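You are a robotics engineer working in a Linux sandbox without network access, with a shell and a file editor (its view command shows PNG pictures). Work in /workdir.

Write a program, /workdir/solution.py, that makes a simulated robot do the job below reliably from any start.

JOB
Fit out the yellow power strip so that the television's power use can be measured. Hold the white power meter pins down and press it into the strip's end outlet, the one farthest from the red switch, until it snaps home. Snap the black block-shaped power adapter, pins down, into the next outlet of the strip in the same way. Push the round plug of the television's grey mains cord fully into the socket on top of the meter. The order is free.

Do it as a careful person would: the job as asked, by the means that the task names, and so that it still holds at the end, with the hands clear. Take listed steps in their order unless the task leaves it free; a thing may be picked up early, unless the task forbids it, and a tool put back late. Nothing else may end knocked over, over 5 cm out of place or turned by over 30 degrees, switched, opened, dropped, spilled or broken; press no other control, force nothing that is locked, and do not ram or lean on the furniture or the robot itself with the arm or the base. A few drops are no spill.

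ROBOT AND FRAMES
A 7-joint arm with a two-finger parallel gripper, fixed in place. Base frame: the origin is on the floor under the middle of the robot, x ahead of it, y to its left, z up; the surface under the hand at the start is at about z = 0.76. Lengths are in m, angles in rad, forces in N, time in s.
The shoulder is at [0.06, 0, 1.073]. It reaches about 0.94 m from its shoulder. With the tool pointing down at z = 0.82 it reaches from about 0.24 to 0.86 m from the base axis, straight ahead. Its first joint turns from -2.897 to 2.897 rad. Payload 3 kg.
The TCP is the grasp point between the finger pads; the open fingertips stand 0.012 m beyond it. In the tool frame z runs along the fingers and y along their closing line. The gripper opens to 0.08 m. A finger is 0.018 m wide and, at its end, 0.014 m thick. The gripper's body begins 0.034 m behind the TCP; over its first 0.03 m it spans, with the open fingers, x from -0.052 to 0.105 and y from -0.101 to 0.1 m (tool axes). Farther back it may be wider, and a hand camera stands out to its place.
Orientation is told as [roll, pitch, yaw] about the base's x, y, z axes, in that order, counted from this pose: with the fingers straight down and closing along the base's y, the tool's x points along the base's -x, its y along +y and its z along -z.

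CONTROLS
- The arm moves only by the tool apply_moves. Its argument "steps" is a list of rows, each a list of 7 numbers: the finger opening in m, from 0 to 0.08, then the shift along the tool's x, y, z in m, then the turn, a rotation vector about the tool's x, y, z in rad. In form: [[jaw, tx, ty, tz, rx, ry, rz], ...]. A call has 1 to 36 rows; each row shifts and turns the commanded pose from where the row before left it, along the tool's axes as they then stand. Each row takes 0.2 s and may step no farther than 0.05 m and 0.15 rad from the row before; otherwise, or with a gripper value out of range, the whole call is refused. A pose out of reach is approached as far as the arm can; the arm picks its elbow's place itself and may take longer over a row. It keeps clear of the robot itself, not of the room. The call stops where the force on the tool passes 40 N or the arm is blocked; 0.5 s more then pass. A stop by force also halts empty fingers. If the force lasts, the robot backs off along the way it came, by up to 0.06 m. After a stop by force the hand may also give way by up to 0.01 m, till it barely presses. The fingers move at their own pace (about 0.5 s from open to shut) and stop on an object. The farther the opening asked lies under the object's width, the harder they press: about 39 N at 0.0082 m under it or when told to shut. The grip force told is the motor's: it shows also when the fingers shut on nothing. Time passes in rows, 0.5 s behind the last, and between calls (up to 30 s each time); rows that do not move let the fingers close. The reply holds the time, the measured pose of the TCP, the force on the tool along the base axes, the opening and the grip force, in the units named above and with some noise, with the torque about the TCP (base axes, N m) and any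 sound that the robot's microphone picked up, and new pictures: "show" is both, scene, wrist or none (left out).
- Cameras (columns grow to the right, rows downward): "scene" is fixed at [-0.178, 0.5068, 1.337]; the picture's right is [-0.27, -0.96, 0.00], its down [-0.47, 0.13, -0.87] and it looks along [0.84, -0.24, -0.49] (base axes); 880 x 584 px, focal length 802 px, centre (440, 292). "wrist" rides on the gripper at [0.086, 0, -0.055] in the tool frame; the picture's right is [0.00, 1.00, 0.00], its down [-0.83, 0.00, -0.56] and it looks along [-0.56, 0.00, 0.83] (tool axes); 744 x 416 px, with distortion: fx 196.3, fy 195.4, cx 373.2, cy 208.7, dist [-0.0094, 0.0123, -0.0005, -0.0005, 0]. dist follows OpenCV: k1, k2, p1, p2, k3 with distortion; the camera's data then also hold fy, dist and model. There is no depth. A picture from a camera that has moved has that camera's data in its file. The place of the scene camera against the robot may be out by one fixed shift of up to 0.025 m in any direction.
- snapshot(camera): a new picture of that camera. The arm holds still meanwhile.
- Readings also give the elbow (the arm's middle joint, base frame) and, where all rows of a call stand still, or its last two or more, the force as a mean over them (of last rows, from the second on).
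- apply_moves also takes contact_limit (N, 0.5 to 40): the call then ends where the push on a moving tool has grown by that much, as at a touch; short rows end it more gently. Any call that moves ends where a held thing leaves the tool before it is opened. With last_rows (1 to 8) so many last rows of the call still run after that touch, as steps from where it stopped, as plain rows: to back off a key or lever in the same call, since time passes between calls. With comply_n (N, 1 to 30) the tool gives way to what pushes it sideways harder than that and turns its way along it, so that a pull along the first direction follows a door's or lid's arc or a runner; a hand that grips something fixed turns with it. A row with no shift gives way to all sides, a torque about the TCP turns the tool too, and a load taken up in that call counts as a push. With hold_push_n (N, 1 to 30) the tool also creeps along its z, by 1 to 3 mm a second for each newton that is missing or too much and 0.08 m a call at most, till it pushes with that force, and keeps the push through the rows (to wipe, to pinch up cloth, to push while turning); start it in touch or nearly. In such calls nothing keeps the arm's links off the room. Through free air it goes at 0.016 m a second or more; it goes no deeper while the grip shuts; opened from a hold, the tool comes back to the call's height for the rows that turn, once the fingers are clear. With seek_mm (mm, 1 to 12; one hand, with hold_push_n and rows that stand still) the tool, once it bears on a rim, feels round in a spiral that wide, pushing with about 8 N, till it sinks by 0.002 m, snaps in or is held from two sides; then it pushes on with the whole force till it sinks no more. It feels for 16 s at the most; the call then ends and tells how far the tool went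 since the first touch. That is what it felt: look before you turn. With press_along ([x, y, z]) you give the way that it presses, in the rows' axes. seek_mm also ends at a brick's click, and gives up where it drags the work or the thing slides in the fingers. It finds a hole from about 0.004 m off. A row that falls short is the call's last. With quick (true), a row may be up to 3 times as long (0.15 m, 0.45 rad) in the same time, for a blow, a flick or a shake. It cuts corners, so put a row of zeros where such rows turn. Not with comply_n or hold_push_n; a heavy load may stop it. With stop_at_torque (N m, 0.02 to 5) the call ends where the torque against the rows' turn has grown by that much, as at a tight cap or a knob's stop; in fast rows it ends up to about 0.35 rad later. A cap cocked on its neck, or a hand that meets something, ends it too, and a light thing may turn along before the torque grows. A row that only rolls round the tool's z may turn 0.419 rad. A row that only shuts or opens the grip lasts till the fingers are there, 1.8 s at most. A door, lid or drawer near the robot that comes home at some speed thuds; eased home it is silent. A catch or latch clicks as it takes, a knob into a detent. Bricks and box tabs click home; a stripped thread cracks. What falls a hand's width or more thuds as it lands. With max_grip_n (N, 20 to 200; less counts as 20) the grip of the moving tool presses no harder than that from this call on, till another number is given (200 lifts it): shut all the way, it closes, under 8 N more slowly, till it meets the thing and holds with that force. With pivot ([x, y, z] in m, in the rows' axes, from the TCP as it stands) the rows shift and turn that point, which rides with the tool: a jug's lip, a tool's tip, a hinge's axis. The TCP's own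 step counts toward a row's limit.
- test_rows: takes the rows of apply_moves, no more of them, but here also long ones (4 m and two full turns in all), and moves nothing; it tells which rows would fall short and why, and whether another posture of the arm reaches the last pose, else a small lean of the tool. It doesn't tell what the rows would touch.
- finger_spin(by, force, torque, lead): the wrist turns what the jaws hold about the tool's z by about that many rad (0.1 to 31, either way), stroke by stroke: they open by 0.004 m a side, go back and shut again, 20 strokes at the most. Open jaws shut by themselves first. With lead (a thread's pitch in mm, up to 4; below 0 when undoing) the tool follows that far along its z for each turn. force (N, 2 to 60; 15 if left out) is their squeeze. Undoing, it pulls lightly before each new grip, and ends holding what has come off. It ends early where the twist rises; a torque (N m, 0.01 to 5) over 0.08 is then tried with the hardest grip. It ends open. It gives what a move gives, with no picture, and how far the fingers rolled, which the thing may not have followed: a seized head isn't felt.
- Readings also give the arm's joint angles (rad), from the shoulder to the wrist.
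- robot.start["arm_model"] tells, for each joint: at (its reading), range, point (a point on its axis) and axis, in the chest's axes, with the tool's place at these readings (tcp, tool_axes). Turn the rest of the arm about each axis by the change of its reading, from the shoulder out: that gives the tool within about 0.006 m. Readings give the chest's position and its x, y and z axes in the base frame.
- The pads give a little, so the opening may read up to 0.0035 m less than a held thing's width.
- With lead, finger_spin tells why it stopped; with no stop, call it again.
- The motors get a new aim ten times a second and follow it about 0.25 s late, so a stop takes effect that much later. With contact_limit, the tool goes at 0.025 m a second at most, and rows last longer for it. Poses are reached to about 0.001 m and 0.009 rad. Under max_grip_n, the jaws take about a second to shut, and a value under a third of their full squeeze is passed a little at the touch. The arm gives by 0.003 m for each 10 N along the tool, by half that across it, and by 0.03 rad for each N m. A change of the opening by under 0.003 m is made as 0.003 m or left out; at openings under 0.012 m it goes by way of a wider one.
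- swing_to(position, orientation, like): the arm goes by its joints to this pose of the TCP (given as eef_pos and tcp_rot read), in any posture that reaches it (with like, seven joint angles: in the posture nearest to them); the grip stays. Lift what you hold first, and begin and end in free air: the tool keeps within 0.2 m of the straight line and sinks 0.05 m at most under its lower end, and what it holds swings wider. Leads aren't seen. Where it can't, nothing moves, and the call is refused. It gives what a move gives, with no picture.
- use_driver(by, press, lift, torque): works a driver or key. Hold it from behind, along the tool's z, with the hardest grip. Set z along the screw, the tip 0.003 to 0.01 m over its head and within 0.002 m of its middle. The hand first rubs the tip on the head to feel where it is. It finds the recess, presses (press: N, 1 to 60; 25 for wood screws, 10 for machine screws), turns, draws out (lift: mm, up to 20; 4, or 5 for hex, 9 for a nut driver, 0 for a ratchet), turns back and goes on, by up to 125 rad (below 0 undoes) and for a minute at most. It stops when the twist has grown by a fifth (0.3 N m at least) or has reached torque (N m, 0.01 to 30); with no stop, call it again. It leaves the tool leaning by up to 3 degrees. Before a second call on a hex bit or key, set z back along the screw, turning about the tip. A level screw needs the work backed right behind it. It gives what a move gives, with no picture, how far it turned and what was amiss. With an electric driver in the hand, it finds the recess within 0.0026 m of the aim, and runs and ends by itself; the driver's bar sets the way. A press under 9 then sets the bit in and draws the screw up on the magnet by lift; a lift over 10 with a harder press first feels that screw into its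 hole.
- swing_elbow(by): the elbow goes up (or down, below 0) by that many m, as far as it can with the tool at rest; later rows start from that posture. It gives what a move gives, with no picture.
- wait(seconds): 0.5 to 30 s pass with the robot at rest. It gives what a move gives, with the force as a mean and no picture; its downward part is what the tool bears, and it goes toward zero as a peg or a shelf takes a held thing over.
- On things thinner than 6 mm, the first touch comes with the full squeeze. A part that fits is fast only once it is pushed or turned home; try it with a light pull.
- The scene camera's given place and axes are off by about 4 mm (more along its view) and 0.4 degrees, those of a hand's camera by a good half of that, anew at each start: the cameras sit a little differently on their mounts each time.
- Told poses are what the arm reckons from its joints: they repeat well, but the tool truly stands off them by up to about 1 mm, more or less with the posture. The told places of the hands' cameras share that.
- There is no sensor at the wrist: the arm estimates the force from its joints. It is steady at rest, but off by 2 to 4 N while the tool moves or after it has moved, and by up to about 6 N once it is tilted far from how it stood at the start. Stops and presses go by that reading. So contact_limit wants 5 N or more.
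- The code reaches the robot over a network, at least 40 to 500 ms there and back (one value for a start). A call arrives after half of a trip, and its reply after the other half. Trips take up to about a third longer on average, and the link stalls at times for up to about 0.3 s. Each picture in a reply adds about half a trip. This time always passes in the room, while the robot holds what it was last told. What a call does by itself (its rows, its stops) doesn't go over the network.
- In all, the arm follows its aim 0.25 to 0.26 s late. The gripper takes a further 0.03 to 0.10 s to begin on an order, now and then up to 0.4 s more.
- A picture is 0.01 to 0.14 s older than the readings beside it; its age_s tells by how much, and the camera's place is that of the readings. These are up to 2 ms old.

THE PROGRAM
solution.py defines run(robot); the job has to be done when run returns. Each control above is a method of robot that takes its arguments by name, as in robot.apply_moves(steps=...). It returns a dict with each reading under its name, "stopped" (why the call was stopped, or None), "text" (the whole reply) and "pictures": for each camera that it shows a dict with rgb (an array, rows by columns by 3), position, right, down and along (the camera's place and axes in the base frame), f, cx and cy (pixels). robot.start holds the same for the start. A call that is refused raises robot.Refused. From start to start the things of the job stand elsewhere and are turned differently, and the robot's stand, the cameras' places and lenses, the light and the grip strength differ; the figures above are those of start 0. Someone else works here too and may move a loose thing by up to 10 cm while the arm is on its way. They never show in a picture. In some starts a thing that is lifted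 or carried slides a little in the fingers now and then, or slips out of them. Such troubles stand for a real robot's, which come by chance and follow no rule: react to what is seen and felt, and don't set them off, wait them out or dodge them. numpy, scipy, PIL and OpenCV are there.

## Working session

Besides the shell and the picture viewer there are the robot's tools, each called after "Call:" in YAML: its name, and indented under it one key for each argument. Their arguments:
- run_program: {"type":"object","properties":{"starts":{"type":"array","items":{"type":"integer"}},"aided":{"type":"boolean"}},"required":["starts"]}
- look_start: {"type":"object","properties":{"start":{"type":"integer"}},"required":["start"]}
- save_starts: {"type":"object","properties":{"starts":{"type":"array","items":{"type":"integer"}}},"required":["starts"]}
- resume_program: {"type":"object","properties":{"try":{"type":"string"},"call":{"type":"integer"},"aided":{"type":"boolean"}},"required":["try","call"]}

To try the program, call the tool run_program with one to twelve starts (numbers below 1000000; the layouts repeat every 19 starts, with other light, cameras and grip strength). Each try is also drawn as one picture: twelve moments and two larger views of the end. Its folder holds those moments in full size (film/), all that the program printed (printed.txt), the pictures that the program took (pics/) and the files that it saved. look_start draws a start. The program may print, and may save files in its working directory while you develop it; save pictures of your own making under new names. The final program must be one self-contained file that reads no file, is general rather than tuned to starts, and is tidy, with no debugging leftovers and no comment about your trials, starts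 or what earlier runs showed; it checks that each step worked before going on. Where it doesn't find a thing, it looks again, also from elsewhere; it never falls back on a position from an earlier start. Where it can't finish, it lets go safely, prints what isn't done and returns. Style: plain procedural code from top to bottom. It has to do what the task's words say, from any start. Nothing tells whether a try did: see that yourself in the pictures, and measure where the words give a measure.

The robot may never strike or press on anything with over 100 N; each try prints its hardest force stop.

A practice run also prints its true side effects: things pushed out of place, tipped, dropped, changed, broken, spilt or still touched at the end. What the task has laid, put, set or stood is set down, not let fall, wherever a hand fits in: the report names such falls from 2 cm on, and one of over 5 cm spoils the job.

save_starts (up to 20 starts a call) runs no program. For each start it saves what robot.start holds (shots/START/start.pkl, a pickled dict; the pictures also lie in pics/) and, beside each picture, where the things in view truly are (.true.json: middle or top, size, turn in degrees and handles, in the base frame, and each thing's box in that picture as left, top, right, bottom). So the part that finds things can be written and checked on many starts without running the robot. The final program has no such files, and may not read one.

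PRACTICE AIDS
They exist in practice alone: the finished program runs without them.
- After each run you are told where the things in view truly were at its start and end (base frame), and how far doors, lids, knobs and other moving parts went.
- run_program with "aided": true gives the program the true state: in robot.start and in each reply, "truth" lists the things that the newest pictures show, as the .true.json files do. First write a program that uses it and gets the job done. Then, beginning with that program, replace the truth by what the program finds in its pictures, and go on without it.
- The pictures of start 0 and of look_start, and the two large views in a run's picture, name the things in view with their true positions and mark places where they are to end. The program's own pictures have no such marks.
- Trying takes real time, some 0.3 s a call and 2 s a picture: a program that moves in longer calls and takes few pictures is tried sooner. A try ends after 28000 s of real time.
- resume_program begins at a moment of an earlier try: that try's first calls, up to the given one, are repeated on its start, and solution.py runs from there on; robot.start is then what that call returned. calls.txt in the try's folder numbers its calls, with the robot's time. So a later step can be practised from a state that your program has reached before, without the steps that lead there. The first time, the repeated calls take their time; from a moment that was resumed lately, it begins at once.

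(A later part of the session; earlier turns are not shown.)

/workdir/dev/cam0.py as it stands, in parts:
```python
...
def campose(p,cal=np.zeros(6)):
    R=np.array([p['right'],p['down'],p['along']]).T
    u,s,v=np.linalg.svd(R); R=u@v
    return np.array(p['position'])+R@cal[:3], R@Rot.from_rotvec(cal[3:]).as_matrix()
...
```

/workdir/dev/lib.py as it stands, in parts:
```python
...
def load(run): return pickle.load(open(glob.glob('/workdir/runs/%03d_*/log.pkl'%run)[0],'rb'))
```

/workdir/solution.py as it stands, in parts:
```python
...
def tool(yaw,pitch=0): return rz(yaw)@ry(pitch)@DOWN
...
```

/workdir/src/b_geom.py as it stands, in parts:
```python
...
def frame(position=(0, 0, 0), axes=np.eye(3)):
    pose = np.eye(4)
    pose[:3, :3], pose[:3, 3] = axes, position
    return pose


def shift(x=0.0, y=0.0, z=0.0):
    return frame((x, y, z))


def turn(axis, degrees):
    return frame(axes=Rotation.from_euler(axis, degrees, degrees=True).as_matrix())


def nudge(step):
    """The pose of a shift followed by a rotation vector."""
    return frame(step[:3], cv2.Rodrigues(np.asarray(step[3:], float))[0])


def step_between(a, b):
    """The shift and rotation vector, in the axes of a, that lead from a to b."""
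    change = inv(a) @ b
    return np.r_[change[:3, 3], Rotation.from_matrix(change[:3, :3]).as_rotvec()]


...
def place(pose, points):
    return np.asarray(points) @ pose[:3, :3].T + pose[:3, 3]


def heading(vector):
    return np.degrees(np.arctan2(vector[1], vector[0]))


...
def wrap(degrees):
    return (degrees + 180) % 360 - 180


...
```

View /workdir/v/a.png

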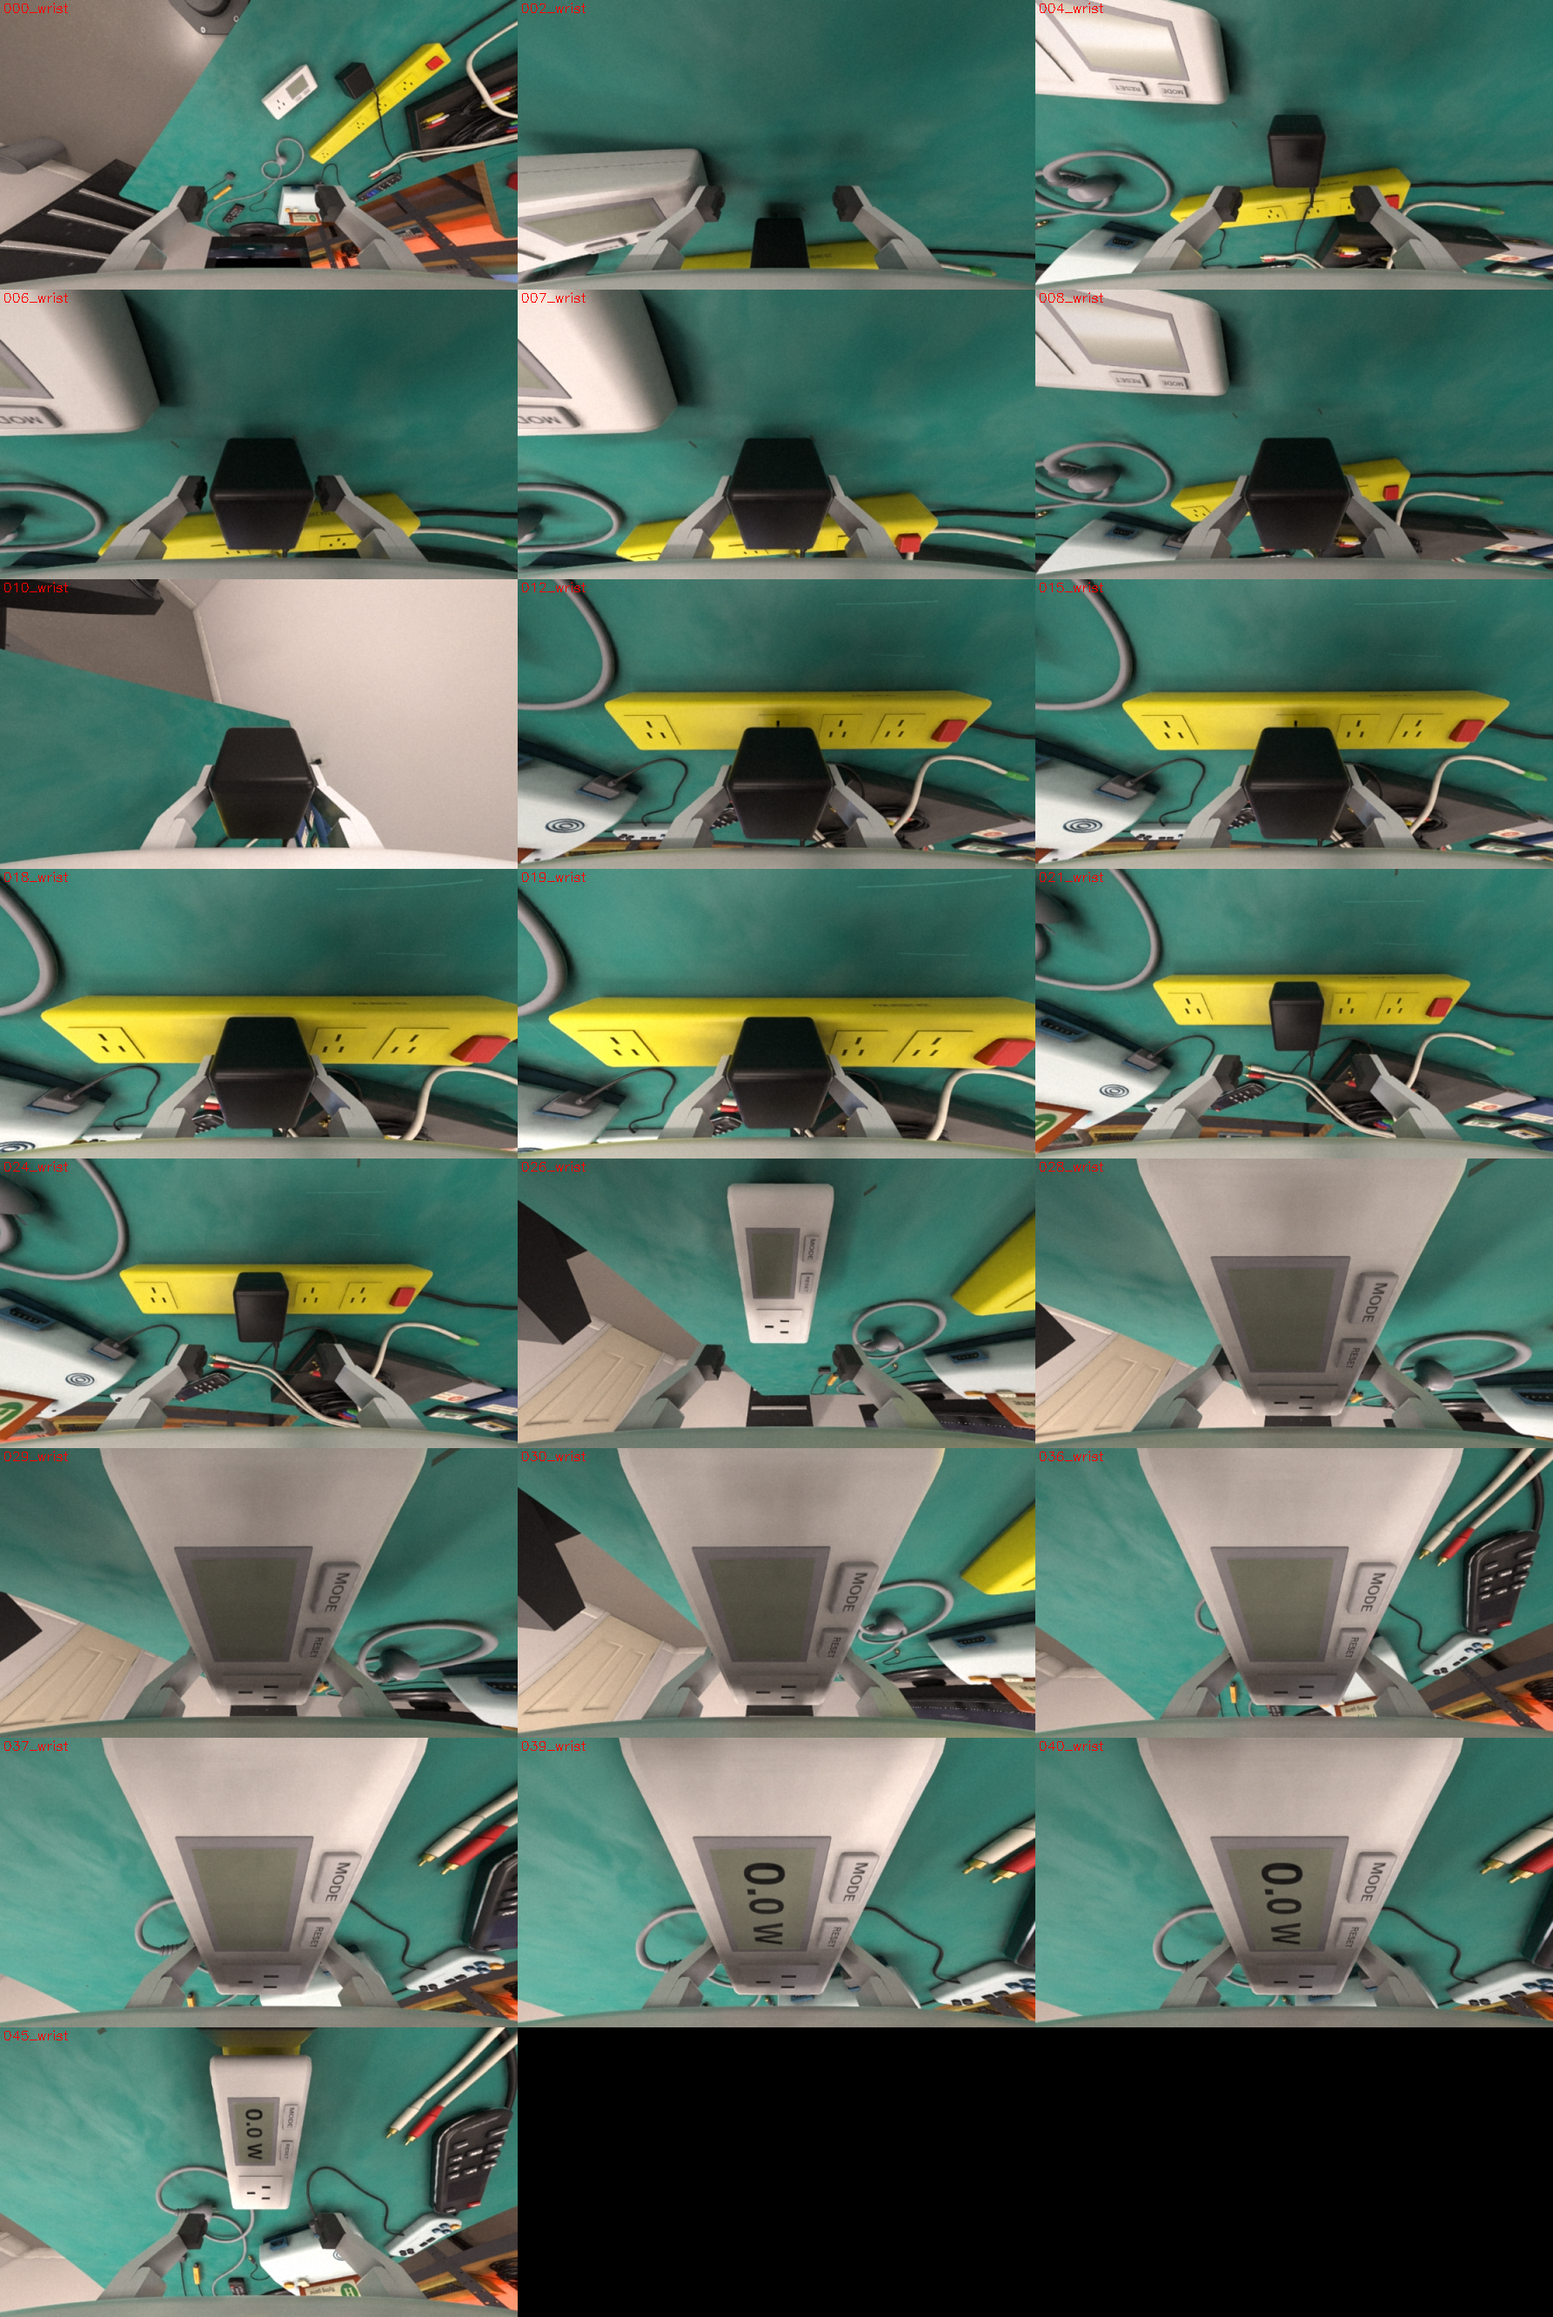

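```bash
cd /workdir/dev; python3 - <<'E'
from cam0 import *
s=pickle.load(open('../shots/0/start.pkl','rb')); p=s['pictures']['scene']
c,R=campose(p)
def hit(u,v,z):
    d=R@[(u-p['cx'])/p['f'],(v-p['cy'])/p['f'],1]; return c+d*(z-c[2])/d[2]
for n,u,v,z in (('tv base',345,207,.76),('tv base front',350,224,.76),('screen L',205,200,.80),('screen R',487,172,.80),('console FL',190,340,.76),('console FR',331,322,.76),('console BL',186,232,.81),('console BR',312,220,.81),('cart',250,224,.84),('remote',445,235,.77),('pen conn',487,317,.77)): print(n,hit(u,v,z))
E
cd /workdir; cat > src/c_arm.py <<'E'
# ---------------------------------------------------------------- the arm

inv, norm = np.linalg.inv, np.linalg.norm
state = SimpleNamespace()
OPEN, SHUT = 0.08, 0.0
DOWN = turn("y", 180)
CAMERA = np.array([0.086, 0.0, -0.055])


class Trouble(Exception):
    """A step did not work; the words say why."""


def tool_at(position, yaw, lean=0.0):
    """A tool pose with level jaws; a lean above zero lowers the camera's side."""
    return frame(position) @ turn("z", yaw) @ turn("y", -lean) @ DOWN


def tool_of(reply):
    return frame(reply["eef_pos"], Rotation.from_euler("xyz", reply["tcp_rot"]).as_matrix()) @ DOWN


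def hand():
    return tool_of(state.reply)


def lean_and_yaw(tool):
    """A tool's attitude as a yaw, followed by a rotation vector about a level axis."""
    axis = np.cross([0, 0, -1], tool[:3, 2])
    lean = axis / np.sinc(np.arccos(np.clip(-tool[2, 2], -1, 1)) / np.pi)
    return lean, heading((nudge(np.r_[0, 0, 0, -lean]) @ tool @ DOWN)[:3, 0])


def arm_pose(joints):
    """The tool's pose and Jacobian at these joint angles."""
    model, pose, axes, points = state.model, frame(state.chest), [], []
    for angle, at, axis, point in zip(joints, model["at"], model["axis"], model["point"]):
        axes.append(pose[:3, :3] @ axis)
        points.append(place(pose, point))
        swing = cv2.Rodrigues(np.array(axis) * (angle - at))[0]
        pose = pose @ frame(point - swing @ point, swing)
    pose = pose @ frame(model["tcp"], np.transpose(model["tool_axes"]))
    return pose, np.vstack([np.cross(axes, pose[:3, 3] - points).T, np.transpose(axes)])


def posture(goal, margin=0.06):
    """Joint angles that reach this tool pose with the elbow up, or None."""
    low, high = np.transpose(state.model["range"]) + [[margin], [-margin]]
    azimuth = heading(goal[:3, 3] - state.model["point"][0])
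    middle = np.degrees(low[6] + high[6]) / 2
    roll = middle + wrap(azimuth - lean_and_yaw(goal)[1] - middle)
    joints = np.clip([np.radians(azimuth), 0.5, 0, 1.6, 0, 1.0, np.radians(roll)], low, high)
    weight = np.array([1, 1, 1, 0.3, 0.3, 0.3])
    freedom = np.array([1, 1, 0.1, 1, 1, 1, 1])
    for _ in range(25):
        pose, jacobian = arm_pose(joints)
        error = weight * np.r_[goal[:3, 3] - pose[:3, 3], cv2.Rodrigues(goal[:3, :3] @ pose[:3, :3].T)[0].ravel()]
        if norm(error) < 5e-4:
            return joints
        jacobian = jacobian * weight[:, None] * freedom
        change = freedom * (jacobian.T @ np.linalg.solve(jacobian @ jacobian.T + 4e-4 * np.eye(6), error))
        joints = np.clip(joints + change * min(1, 0.5 / abs(change).max()), low, high)
    return None


def way_to(goal, stride, twist):
    """Evenly spaced poses from the hand to the goal, turning the way that the wrist allows."""
    start, now, then = hand(), state.reply["joint angles"], posture(goal, margin=0)
    (lean0, yaw0), (lean1, yaw1) = lean_and_yaw(start), lean_and_yaw(goal)
    allowed = 0 if then is None else np.degrees(then[0] - then[6] - now[0] + now[6])
    spin = allowed + wrap(yaw1 - yaw0 - allowed)
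    travel = goal[:3, 3] - start[:3, 3]
    count = int(max(norm(travel) / stride, np.hypot(np.radians(spin), norm(lean1 - lean0)) / twist)) + 1
    return [nudge(np.r_[start[:3, 3] + travel * t, lean0 + (lean1 - lean0) * t]) @ turn("z", yaw0 + spin * t) @ DOWN
            for t in np.linspace(0, 1, count + 1)]


def send(steps, **options):
    """Run steps of the tool with the present jaw setting; tell whether all of them ran."""
    for first in range(0, len(steps), 36):
        rows = [[state.jaw, *map(float, step)] for step in steps[first:first + 36]]
        state.reply = state.robot.apply_moves(steps=rows, **options)
        state.sounds += str(state.reply.get("heard", ""))
        if state.reply["stopped"]:
            return False
    return True


def rest(rows, **options):
    return send(np.zeros((rows, 6)), **options)


def set_jaw(opening):
    state.jaw = opening
    rest(4)


def move(goal, stride=0.045, twist=0.13, within=0.004, **options):
    """Go straight to a tool pose; tell whether the hand got there."""
    for _ in range(3):
        way = way_to(goal, stride, twist)
        if not send([step_between(a, b) for a, b in zip(way, way[1:])], **options):
            return False
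        distance, angle = gap(hand(), goal)
        if distance < within and angle < 1.0:
            return True
    return distance < 2 * within + 0.002 and angle < 3.0


def raised(pose, height):
    """The pose, lifted to this height above the table if it is lower."""
    return shift(z=max(0, state.table + height - pose[2, 3])) @ pose


def travel(goal, height=0.17):
    """Go to a tool pose by way of a safe height above the table."""
    if gap(hand(), goal)[0] > 0.03 or gap(hand(), goal)[1] > 20:
        for stop in (raised(hand(), height), raised(goal, height)):
            if gap(hand(), stop)[0] > 0.01 and gap(stop, goal)[0] > 0.01:
                move(stop, within=0.01)
    return move(goal)


def begin(robot):
    state.robot, state.reply, state.jaw, state.sounds = robot, robot.start, OPEN, ""
    state.model, state.chest = robot.start["arm_model"], robot.start["chest position"]
    state.table, state.mount = 0.76, np.eye(4)


E
cat > dev/logger.py <<'E'

# ---- development harness
import pickle as _pickle, time as _time, traceback as _tb
class _Log:
    def __init__(s, robot):
        s.r=robot; s.start=robot.start; s.Refused=robot.Refused; s.log=[('start',{},robot.start)]
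    def __getattr__(s,name):
        f=getattr(s.r,name)
        def call(**kw):
            r=f(**kw); who='<'.join(x.name for x in _tb.extract_stack()[-2:-8:-1] if x.name not in('send','rest','run','_run','<module>','<lambda>'))
            s.log.append((who,kw,r))
            if 'eef_pos' in r:
                opts={k:v for k,v in kw.items() if k not in('steps',)}
                _calls.write('%d %s %s n%d | t%.0f p%s r%s F%s op%s q%s %s %s\n'%(len(s.log)-1,who,opts,len(kw.get('steps',[])),r['time_s'],r['eef_pos'],np.round(np.degrees(r['tcp_rot']),1),r['force'],r['opening'],np.round(r['joint angles'],2),r['stopped'] or '',r.get('heard','')))
                _calls.flush()
            return r
        return call
def _truth(name):
    for _,_,r in state.robot.log[::-1]:
        for x in r.get('truth') or []:
            if x['name']==name: return x
_run=run
def run(robot):
    global _calls
    np.set_printoptions(precision=4,suppress=True,linewidth=170)
    _calls=open('moves.txt','w'); L=_Log(robot)
    try: _run(L)
    finally: _pickle.dump(L.log,open('log.pkl','wb'))
E
cat > dev/d1.py <<'E'
def snap(tag):
    state.reply=state.robot.snapshot(camera='wrist'); w,k,r=state.robot.log[-1]; state.robot.log[-1]=(tag,k,r)
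def look(tag,pose):
    if posture(pose) is None: print('unreachable',tag); return
    ok=travel(pose); snap(tag); print(tag,ok,np.round(posture(pose),2),np.round(state.reply['joint angles'],2))
def run(robot):
    begin(robot)
    for az in (heading(hand()[:3,3]),38):
        look('survey',tool_at(place(turn('z',az),[0.62,0,1.08]),az+180,-25))
    o1=np.array(_truth('right board outlet')['centre']); o2=np.array(_truth('second board outlet')['centre']); mid=(o1+o2)/2
    look('cal',tool_at(mid+[0,0,0.10],147,0))
    look('cal',tool_at(o1+[0,0,0.08],57,20))
    look('cal',tool_at(mid+[0,0,0.10],-33,0))
    look('cal',tool_at(o2+[0,0,0.08],57,-20))
    a=np.array(_truth('power adapter')['centre'])
    look('adapter',tool_at(a+[0,0,0.10],-45)); look('adapter',tool_at(a+[0,0,0.10],45))
    a=np.array(_truth('power meter')['centre'])
    look('meter',tool_at(a+[0,0,0.11],38)); look('meter',tool_at(a+[0,0,0.11],128))
    t=_truth('television plug'); a=np.array(t['centre']); a[2]=0.78
    for y in (170,70,-30): look('plug',tool_at(a+[0,0,0.12],y))
    for y in (-20,60):
        R=tool_at([0,0,0],y,33); h=turn('z',y)[:3,0]
        p=np.r_[a[:2],0.803]-h*0.045
        look('low',tool_at(p,y,33))
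    travel(raised(hand(),0.2))
E
cat src/*.py dev/d1.py dev/logger.py > solution.py
```

```text
tv base [1.1534 0.3073 0.76  ]
tv base front [1.0783 0.3118 0.76  ]
screen L [1.1562 0.5464 0.8   ]
screen R [1.1504 0.0395 0.8   ]
console FL [0.7723 0.5813 0.76  ]
console FR [0.7666 0.3945 0.76  ]
console BL [1.0092 0.5772 0.81  ]
console BR [1.001  0.3841 0.81  ]
cart [0.9446 0.4816 0.84  ]
remote [0.971  0.1725 0.77  ]
pen conn [0.7052 0.1898 0.77  ]
```

Call:
run_program:
  starts: [0,1,3]
  aided: true

```text
start 0: the program crashed; ended at 7 s after 2 calls; force stops 0; side effects: none; picture: runs/012_start0/film.png
truly, at the start (base frame, m): second board outlet middle [0.493, 0.57, 0.794], turned -33.0 degrees; right board outlet middle [0.6, 0.5, 0.794], turned -33.0 degrees; television plug middle [0.625, 0.359, 0.783], turned 152.0 degrees; meter outlet middle [0.427, 0.337, 0.82], turned -52.0 degrees; meter reset key middle [0.416, 0.382, 0.81], slid to -0.0 (shut 0.0, open 0.001); meter mode key middle [0.402, 0.4, 0.804], slid to -0.0 (shut 0.0, open 0.001); power meter middle [0.409, 0.359, 0.782], turned -52.0 degrees; power adapter middle [0.379, 0.506, 0.791], turned -45.0 degrees; power board middle [0.478, 0.579, 0.777], turned -33.0 degrees
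truly, at the end (base frame, m): second board outlet middle [0.493, 0.57, 0.794], turned -33.0 degrees; right board outlet middle [0.6, 0.5, 0.794], turned -33.0 degrees; television plug middle [0.625, 0.359, 0.783], turned 152.0 degrees; meter outlet middle [0.427, 0.337, 0.82], turned -52.0 degrees; meter reset key middle [0.416, 0.382, 0.81], slid to -0.0 (shut 0.0, open 0.001); meter mode key middle [0.402, 0.4, 0.804], slid to -0.0 (shut 0.0, open 0.001); power meter middle [0.409, 0.359, 0.782], turned -52.0 degrees; power adapter middle [0.379, 0.506, 0.791], turned -45.0 degrees; power board middle [0.478, 0.579, 0.777], turned -33.0 degrees; gamepad plug middle [0.756, 0.521, 0.791], turned -91.0 degrees; light pen plug middle [0.732, 0.168, 0.767], turned 45.0 degrees; console reset button middle [0.862, 0.403, 0.831], slid to -0.0 (shut 0.0, open 0.003); console power switch middle [0.862, 0.435, 0.832], slid to 0.012 (shut 0.0, open 0.012); power board switch middle [0.347, 0.664, 0.796], turned to 12.0 degrees (shut -12.0, open 12.0)
truly, parts that move: meter reset key slides from 0 (shut) to 1 (open) mm: -0 at the start, -0 to -0 on the way, -0 at the end; meter mode key slides from 0 (shut) to 1 (open) mm: -0 at the start, -0 to -0 on the way, -0 at the end; console reset button slides from 0 (shut) to 3 (open) mm: -0 at the start, -0 to -0 on the way, -0 at the end; console power switch slides from 0 (shut) to 12 (open) mm: 12 at the start, 12 to 12 on the way, 12 at the end; power board switch turns from -12 (shut) to 12 (open) degrees: 12 at the start, 12 to 12 on the way, 12 at the end
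Traceback (most recent call last):
  File "solution.py", line 259, in run
    try: _run(L)
         ~~~~^^^
  File "solution.py", line 216, in run
    look('survey',tool_at(place(turn('z',az),[0.62,0,1.08]),az+180,-25))
    ~~~~^^^^^^^^^^^^^^^^^^^^^^^^^^^^^^^^^^^^^^^^^^^^^^^^^^^^^^^^^^^^^^^^
  File "solution.py", line 212, in look
    ok=travel(pose); snap(tag); print(tag,ok,np.round(posture(pose),2),np.round(state.reply['joint angles'],2))
                                                                                ~~~~~~~~~~~^^^^^^^^^^^^^^^^
KeyError: 'joint angles'

start 1: the program crashed; ended at 7 s after 2 calls; force stops 0; side effects: none; picture: runs/012_start1/film.png
truly, at the start (base frame, m): second board outlet middle [0.493, 0.57, 0.794], turned -33.0 degrees; right board outlet middle [0.6, 0.5, 0.794], turned -33.0 degrees; television plug middle [0.587, 0.216, 0.786], turned -72.0 degrees; meter outlet middle [0.427, 0.336, 0.82], turned -52.0 degrees; meter reset key middle [0.416, 0.381, 0.81], slid to -0.0 (shut 0.0, open 0.001); power meter middle [0.409, 0.359, 0.782], turned -52.0 degrees; meter mode key middle [0.402, 0.4, 0.804], slid to -0.0 (shut 0.0, open 0.001); light pen plug middle [0.732, 0.168, 0.767], turned 45.0 degrees
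truly, at the end (base frame, m): second board outlet middle [0.493, 0.57, 0.794], turned -33.0 degrees; right board outlet middle [0.6, 0.5, 0.794], turned -33.0 degrees; television plug middle [0.587, 0.216, 0.786], turned -72.0 degrees; meter outlet middle [0.427, 0.336, 0.82], turned -52.0 degrees; meter reset key middle [0.416, 0.381, 0.81], slid to -0.0 (shut 0.0, open 0.001); power meter middle [0.409, 0.359, 0.782], turned -52.0 degrees; light pen plug middle [0.732, 0.168, 0.767], turned 45.0 degrees; meter mode key middle [0.402, 0.4, 0.804], slid to -0.0 (shut 0.0, open 0.001); light pen middle [0.828, 0.128, 0.767], turned -45.0 degrees; phono plug middle [0.849, 0.312, 0.765], turned 164.0 degrees; power adapter middle [0.379, 0.506, 0.791], turned -45.0 degrees; television mains cord middle [0.889, 0.16, 0.787]; gamepad plug middle [0.756, 0.521, 0.791], turned -91.0 degrees
truly, parts that move: meter reset key slides from 0 (shut) to 1 (open) mm: -0 at the start, -0 to -0 on the way, -0 at the end; meter mode key slides from 0 (shut) to 1 (open) mm: -0 at the start, -0 to -0 on the way, -0 at the end; console reset button slides from 0 (shut) to 3 (open) mm: -0 at the start, -0 to -0 on the way, -0 at the end
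Traceback (most recent call last):
  File "solution.py", line 259, in run
    try: _run(L)
         ~~~~^^^
  File "solution.py", line 216, in run
    look('survey',tool_at(place(turn('z',az),[0.62,0,1.08]),az+180,-25))
    ~~~~^^^^^^^^^^^^^^^^^^^^^^^^^^^^^^^^^^^^^^^^^^^^^^^^^^^^^^^^^^^^^^^^
  File "solution.py", line 212, in look
    ok=travel(pose); snap(tag); print(tag,ok,np.round(posture(pose),2),np.round(state.reply['joint angles'],2))
                                                                                ~~~~~~~~~~~^^^^^^^^^^^^^^^^
KeyError: 'joint angles'

start 3: the program crashed; ended at 7 s after 2 calls; force stops 0; side effects: none; picture: runs/012_start3/film.png
truly, at the start (base frame, m): second board outlet middle [0.493, 0.57, 0.794], turned -33.0 degrees; right board outlet middle [0.6, 0.5, 0.794], turned -33.0 degrees; television plug middle [0.774, 0.25, 0.793], turned 108.0 degrees; meter outlet middle [0.427, 0.337, 0.82], turned -52.0 degrees; meter reset key middle [0.416, 0.382, 0.81], slid to -0.0 (shut 0.0, open 0.001); power meter middle [0.409, 0.359, 0.782], turned -52.0 degrees; meter mode key middle [0.402, 0.4, 0.804], slid to -0.0 (shut 0.0, open 0.001); power adapter middle [0.379, 0.506, 0.791], turned -45.0 degrees
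truly, at the end (base frame, m): second board outlet middle [0.493, 0.57, 0.794], turned -33.0 degrees; right board outlet middle [0.6, 0.5, 0.794], turned -33.0 degrees; television plug middle [0.774, 0.25, 0.793], turned 108.0 degrees; meter outlet middle [0.427, 0.337, 0.82], turned -52.0 degrees; meter reset key middle [0.416, 0.382, 0.81], slid to -0.0 (shut 0.0, open 0.001); meter mode key middle [0.402, 0.4, 0.804], slid to -0.0 (shut 0.0, open 0.001); power meter middle [0.409, 0.359, 0.782], turned -52.0 degrees; power adapter middle [0.379, 0.506, 0.791], turned -45.0 degrees; power board middle [0.478, 0.579, 0.777], turned -33.0 degrees; light pen plug middle [0.732, 0.168, 0.767], turned 45.0 degrees; gamepad plug middle [0.756, 0.521, 0.791], turned -91.0 degrees; console reset button middle [0.862, 0.403, 0.831], slid to -0.0 (shut 0.0, open 0.003); console power switch middle [0.862, 0.435, 0.832], slid to 0.012 (shut 0.0, open 0.012)
truly, parts that move: meter reset key slides from 0 (shut) to 1 (open) mm: -0 at the start, -0 to -0 on the way, -0 at the end; meter mode key slides from 0 (shut) to 1 (open) mm: -0 at the start, -0 to -0 on the way, -0 at the end; console reset button slides from 0 (shut) to 3 (open) mm: -0 at the start, -0 to -0 on the way, -0 at the end; console power switch slides from 0 (shut) to 12 (open) mm: 12 at the start, 12 to 12 on the way, 12 at the end
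Traceback (most recent call last):
  File "solution.py", line 259, in run
    try: _run(L)
         ~~~~^^^
  File "solution.py", line 216, in run
    look('survey',tool_at(place(turn('z',az),[0.62,0,1.08]),az+180,-25))
    ~~~~^^^^^^^^^^^^^^^^^^^^^^^^^^^^^^^^^^^^^^^^^^^^^^^^^^^^^^^^^^^^^^^^
  File "solution.py", line 212, in look
    ok=travel(pose); snap(tag); print(tag,ok,np.round(posture(pose),2),np.round(state.reply['joint angles'],2))
                                                                                ~~~~~~~~~~~^^^^^^^^^^^^^^^^
KeyError: 'joint angles'
```

```bash
cd /workdir; python3 - <<'E'
import pickle
L=pickle.load(open('runs/012_start0/log.pkl','rb'))
print(L[-1][2].keys(), L[-1][2]['text'][:300]); print(L[-2][2]['text'])
E
sed -i "s/state.reply=state.robot.snapshot(camera='wrist');/rest(1,show='wrist');/" dev/d1.py
cat src/*.py dev/d1.py dev/logger.py > solution.py
```

```text
dict_keys(['stopped', 'text', 'taken', 'truth', 'pictures']) taken
time_s: 6.6
eef_pos: [0.5065, 0.3572, 1.0805]
tcp_rot: [0.004, 0.434, -2.522]
force: [0.5, 1.6, 1.7]
torque: [-0.2, 0.16, 0.04]
opening: 0.0799
grasp_force: 0.1
joint angles: [0.998, -0.112, -0.321, 2.32, -0.126, 0.496, -2.991]
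elbow: [0.105, 0.022, 1.3958]
joints allow a turn about the tool's z of: [5.061, -0.698]
chest position: [0.0, 0.0001, 1.0731]
chest axes: [[1.0, 0.0, 0.0], [0.0, 1.0, 0.0], [0.0, 0.0, 1.0]]
```

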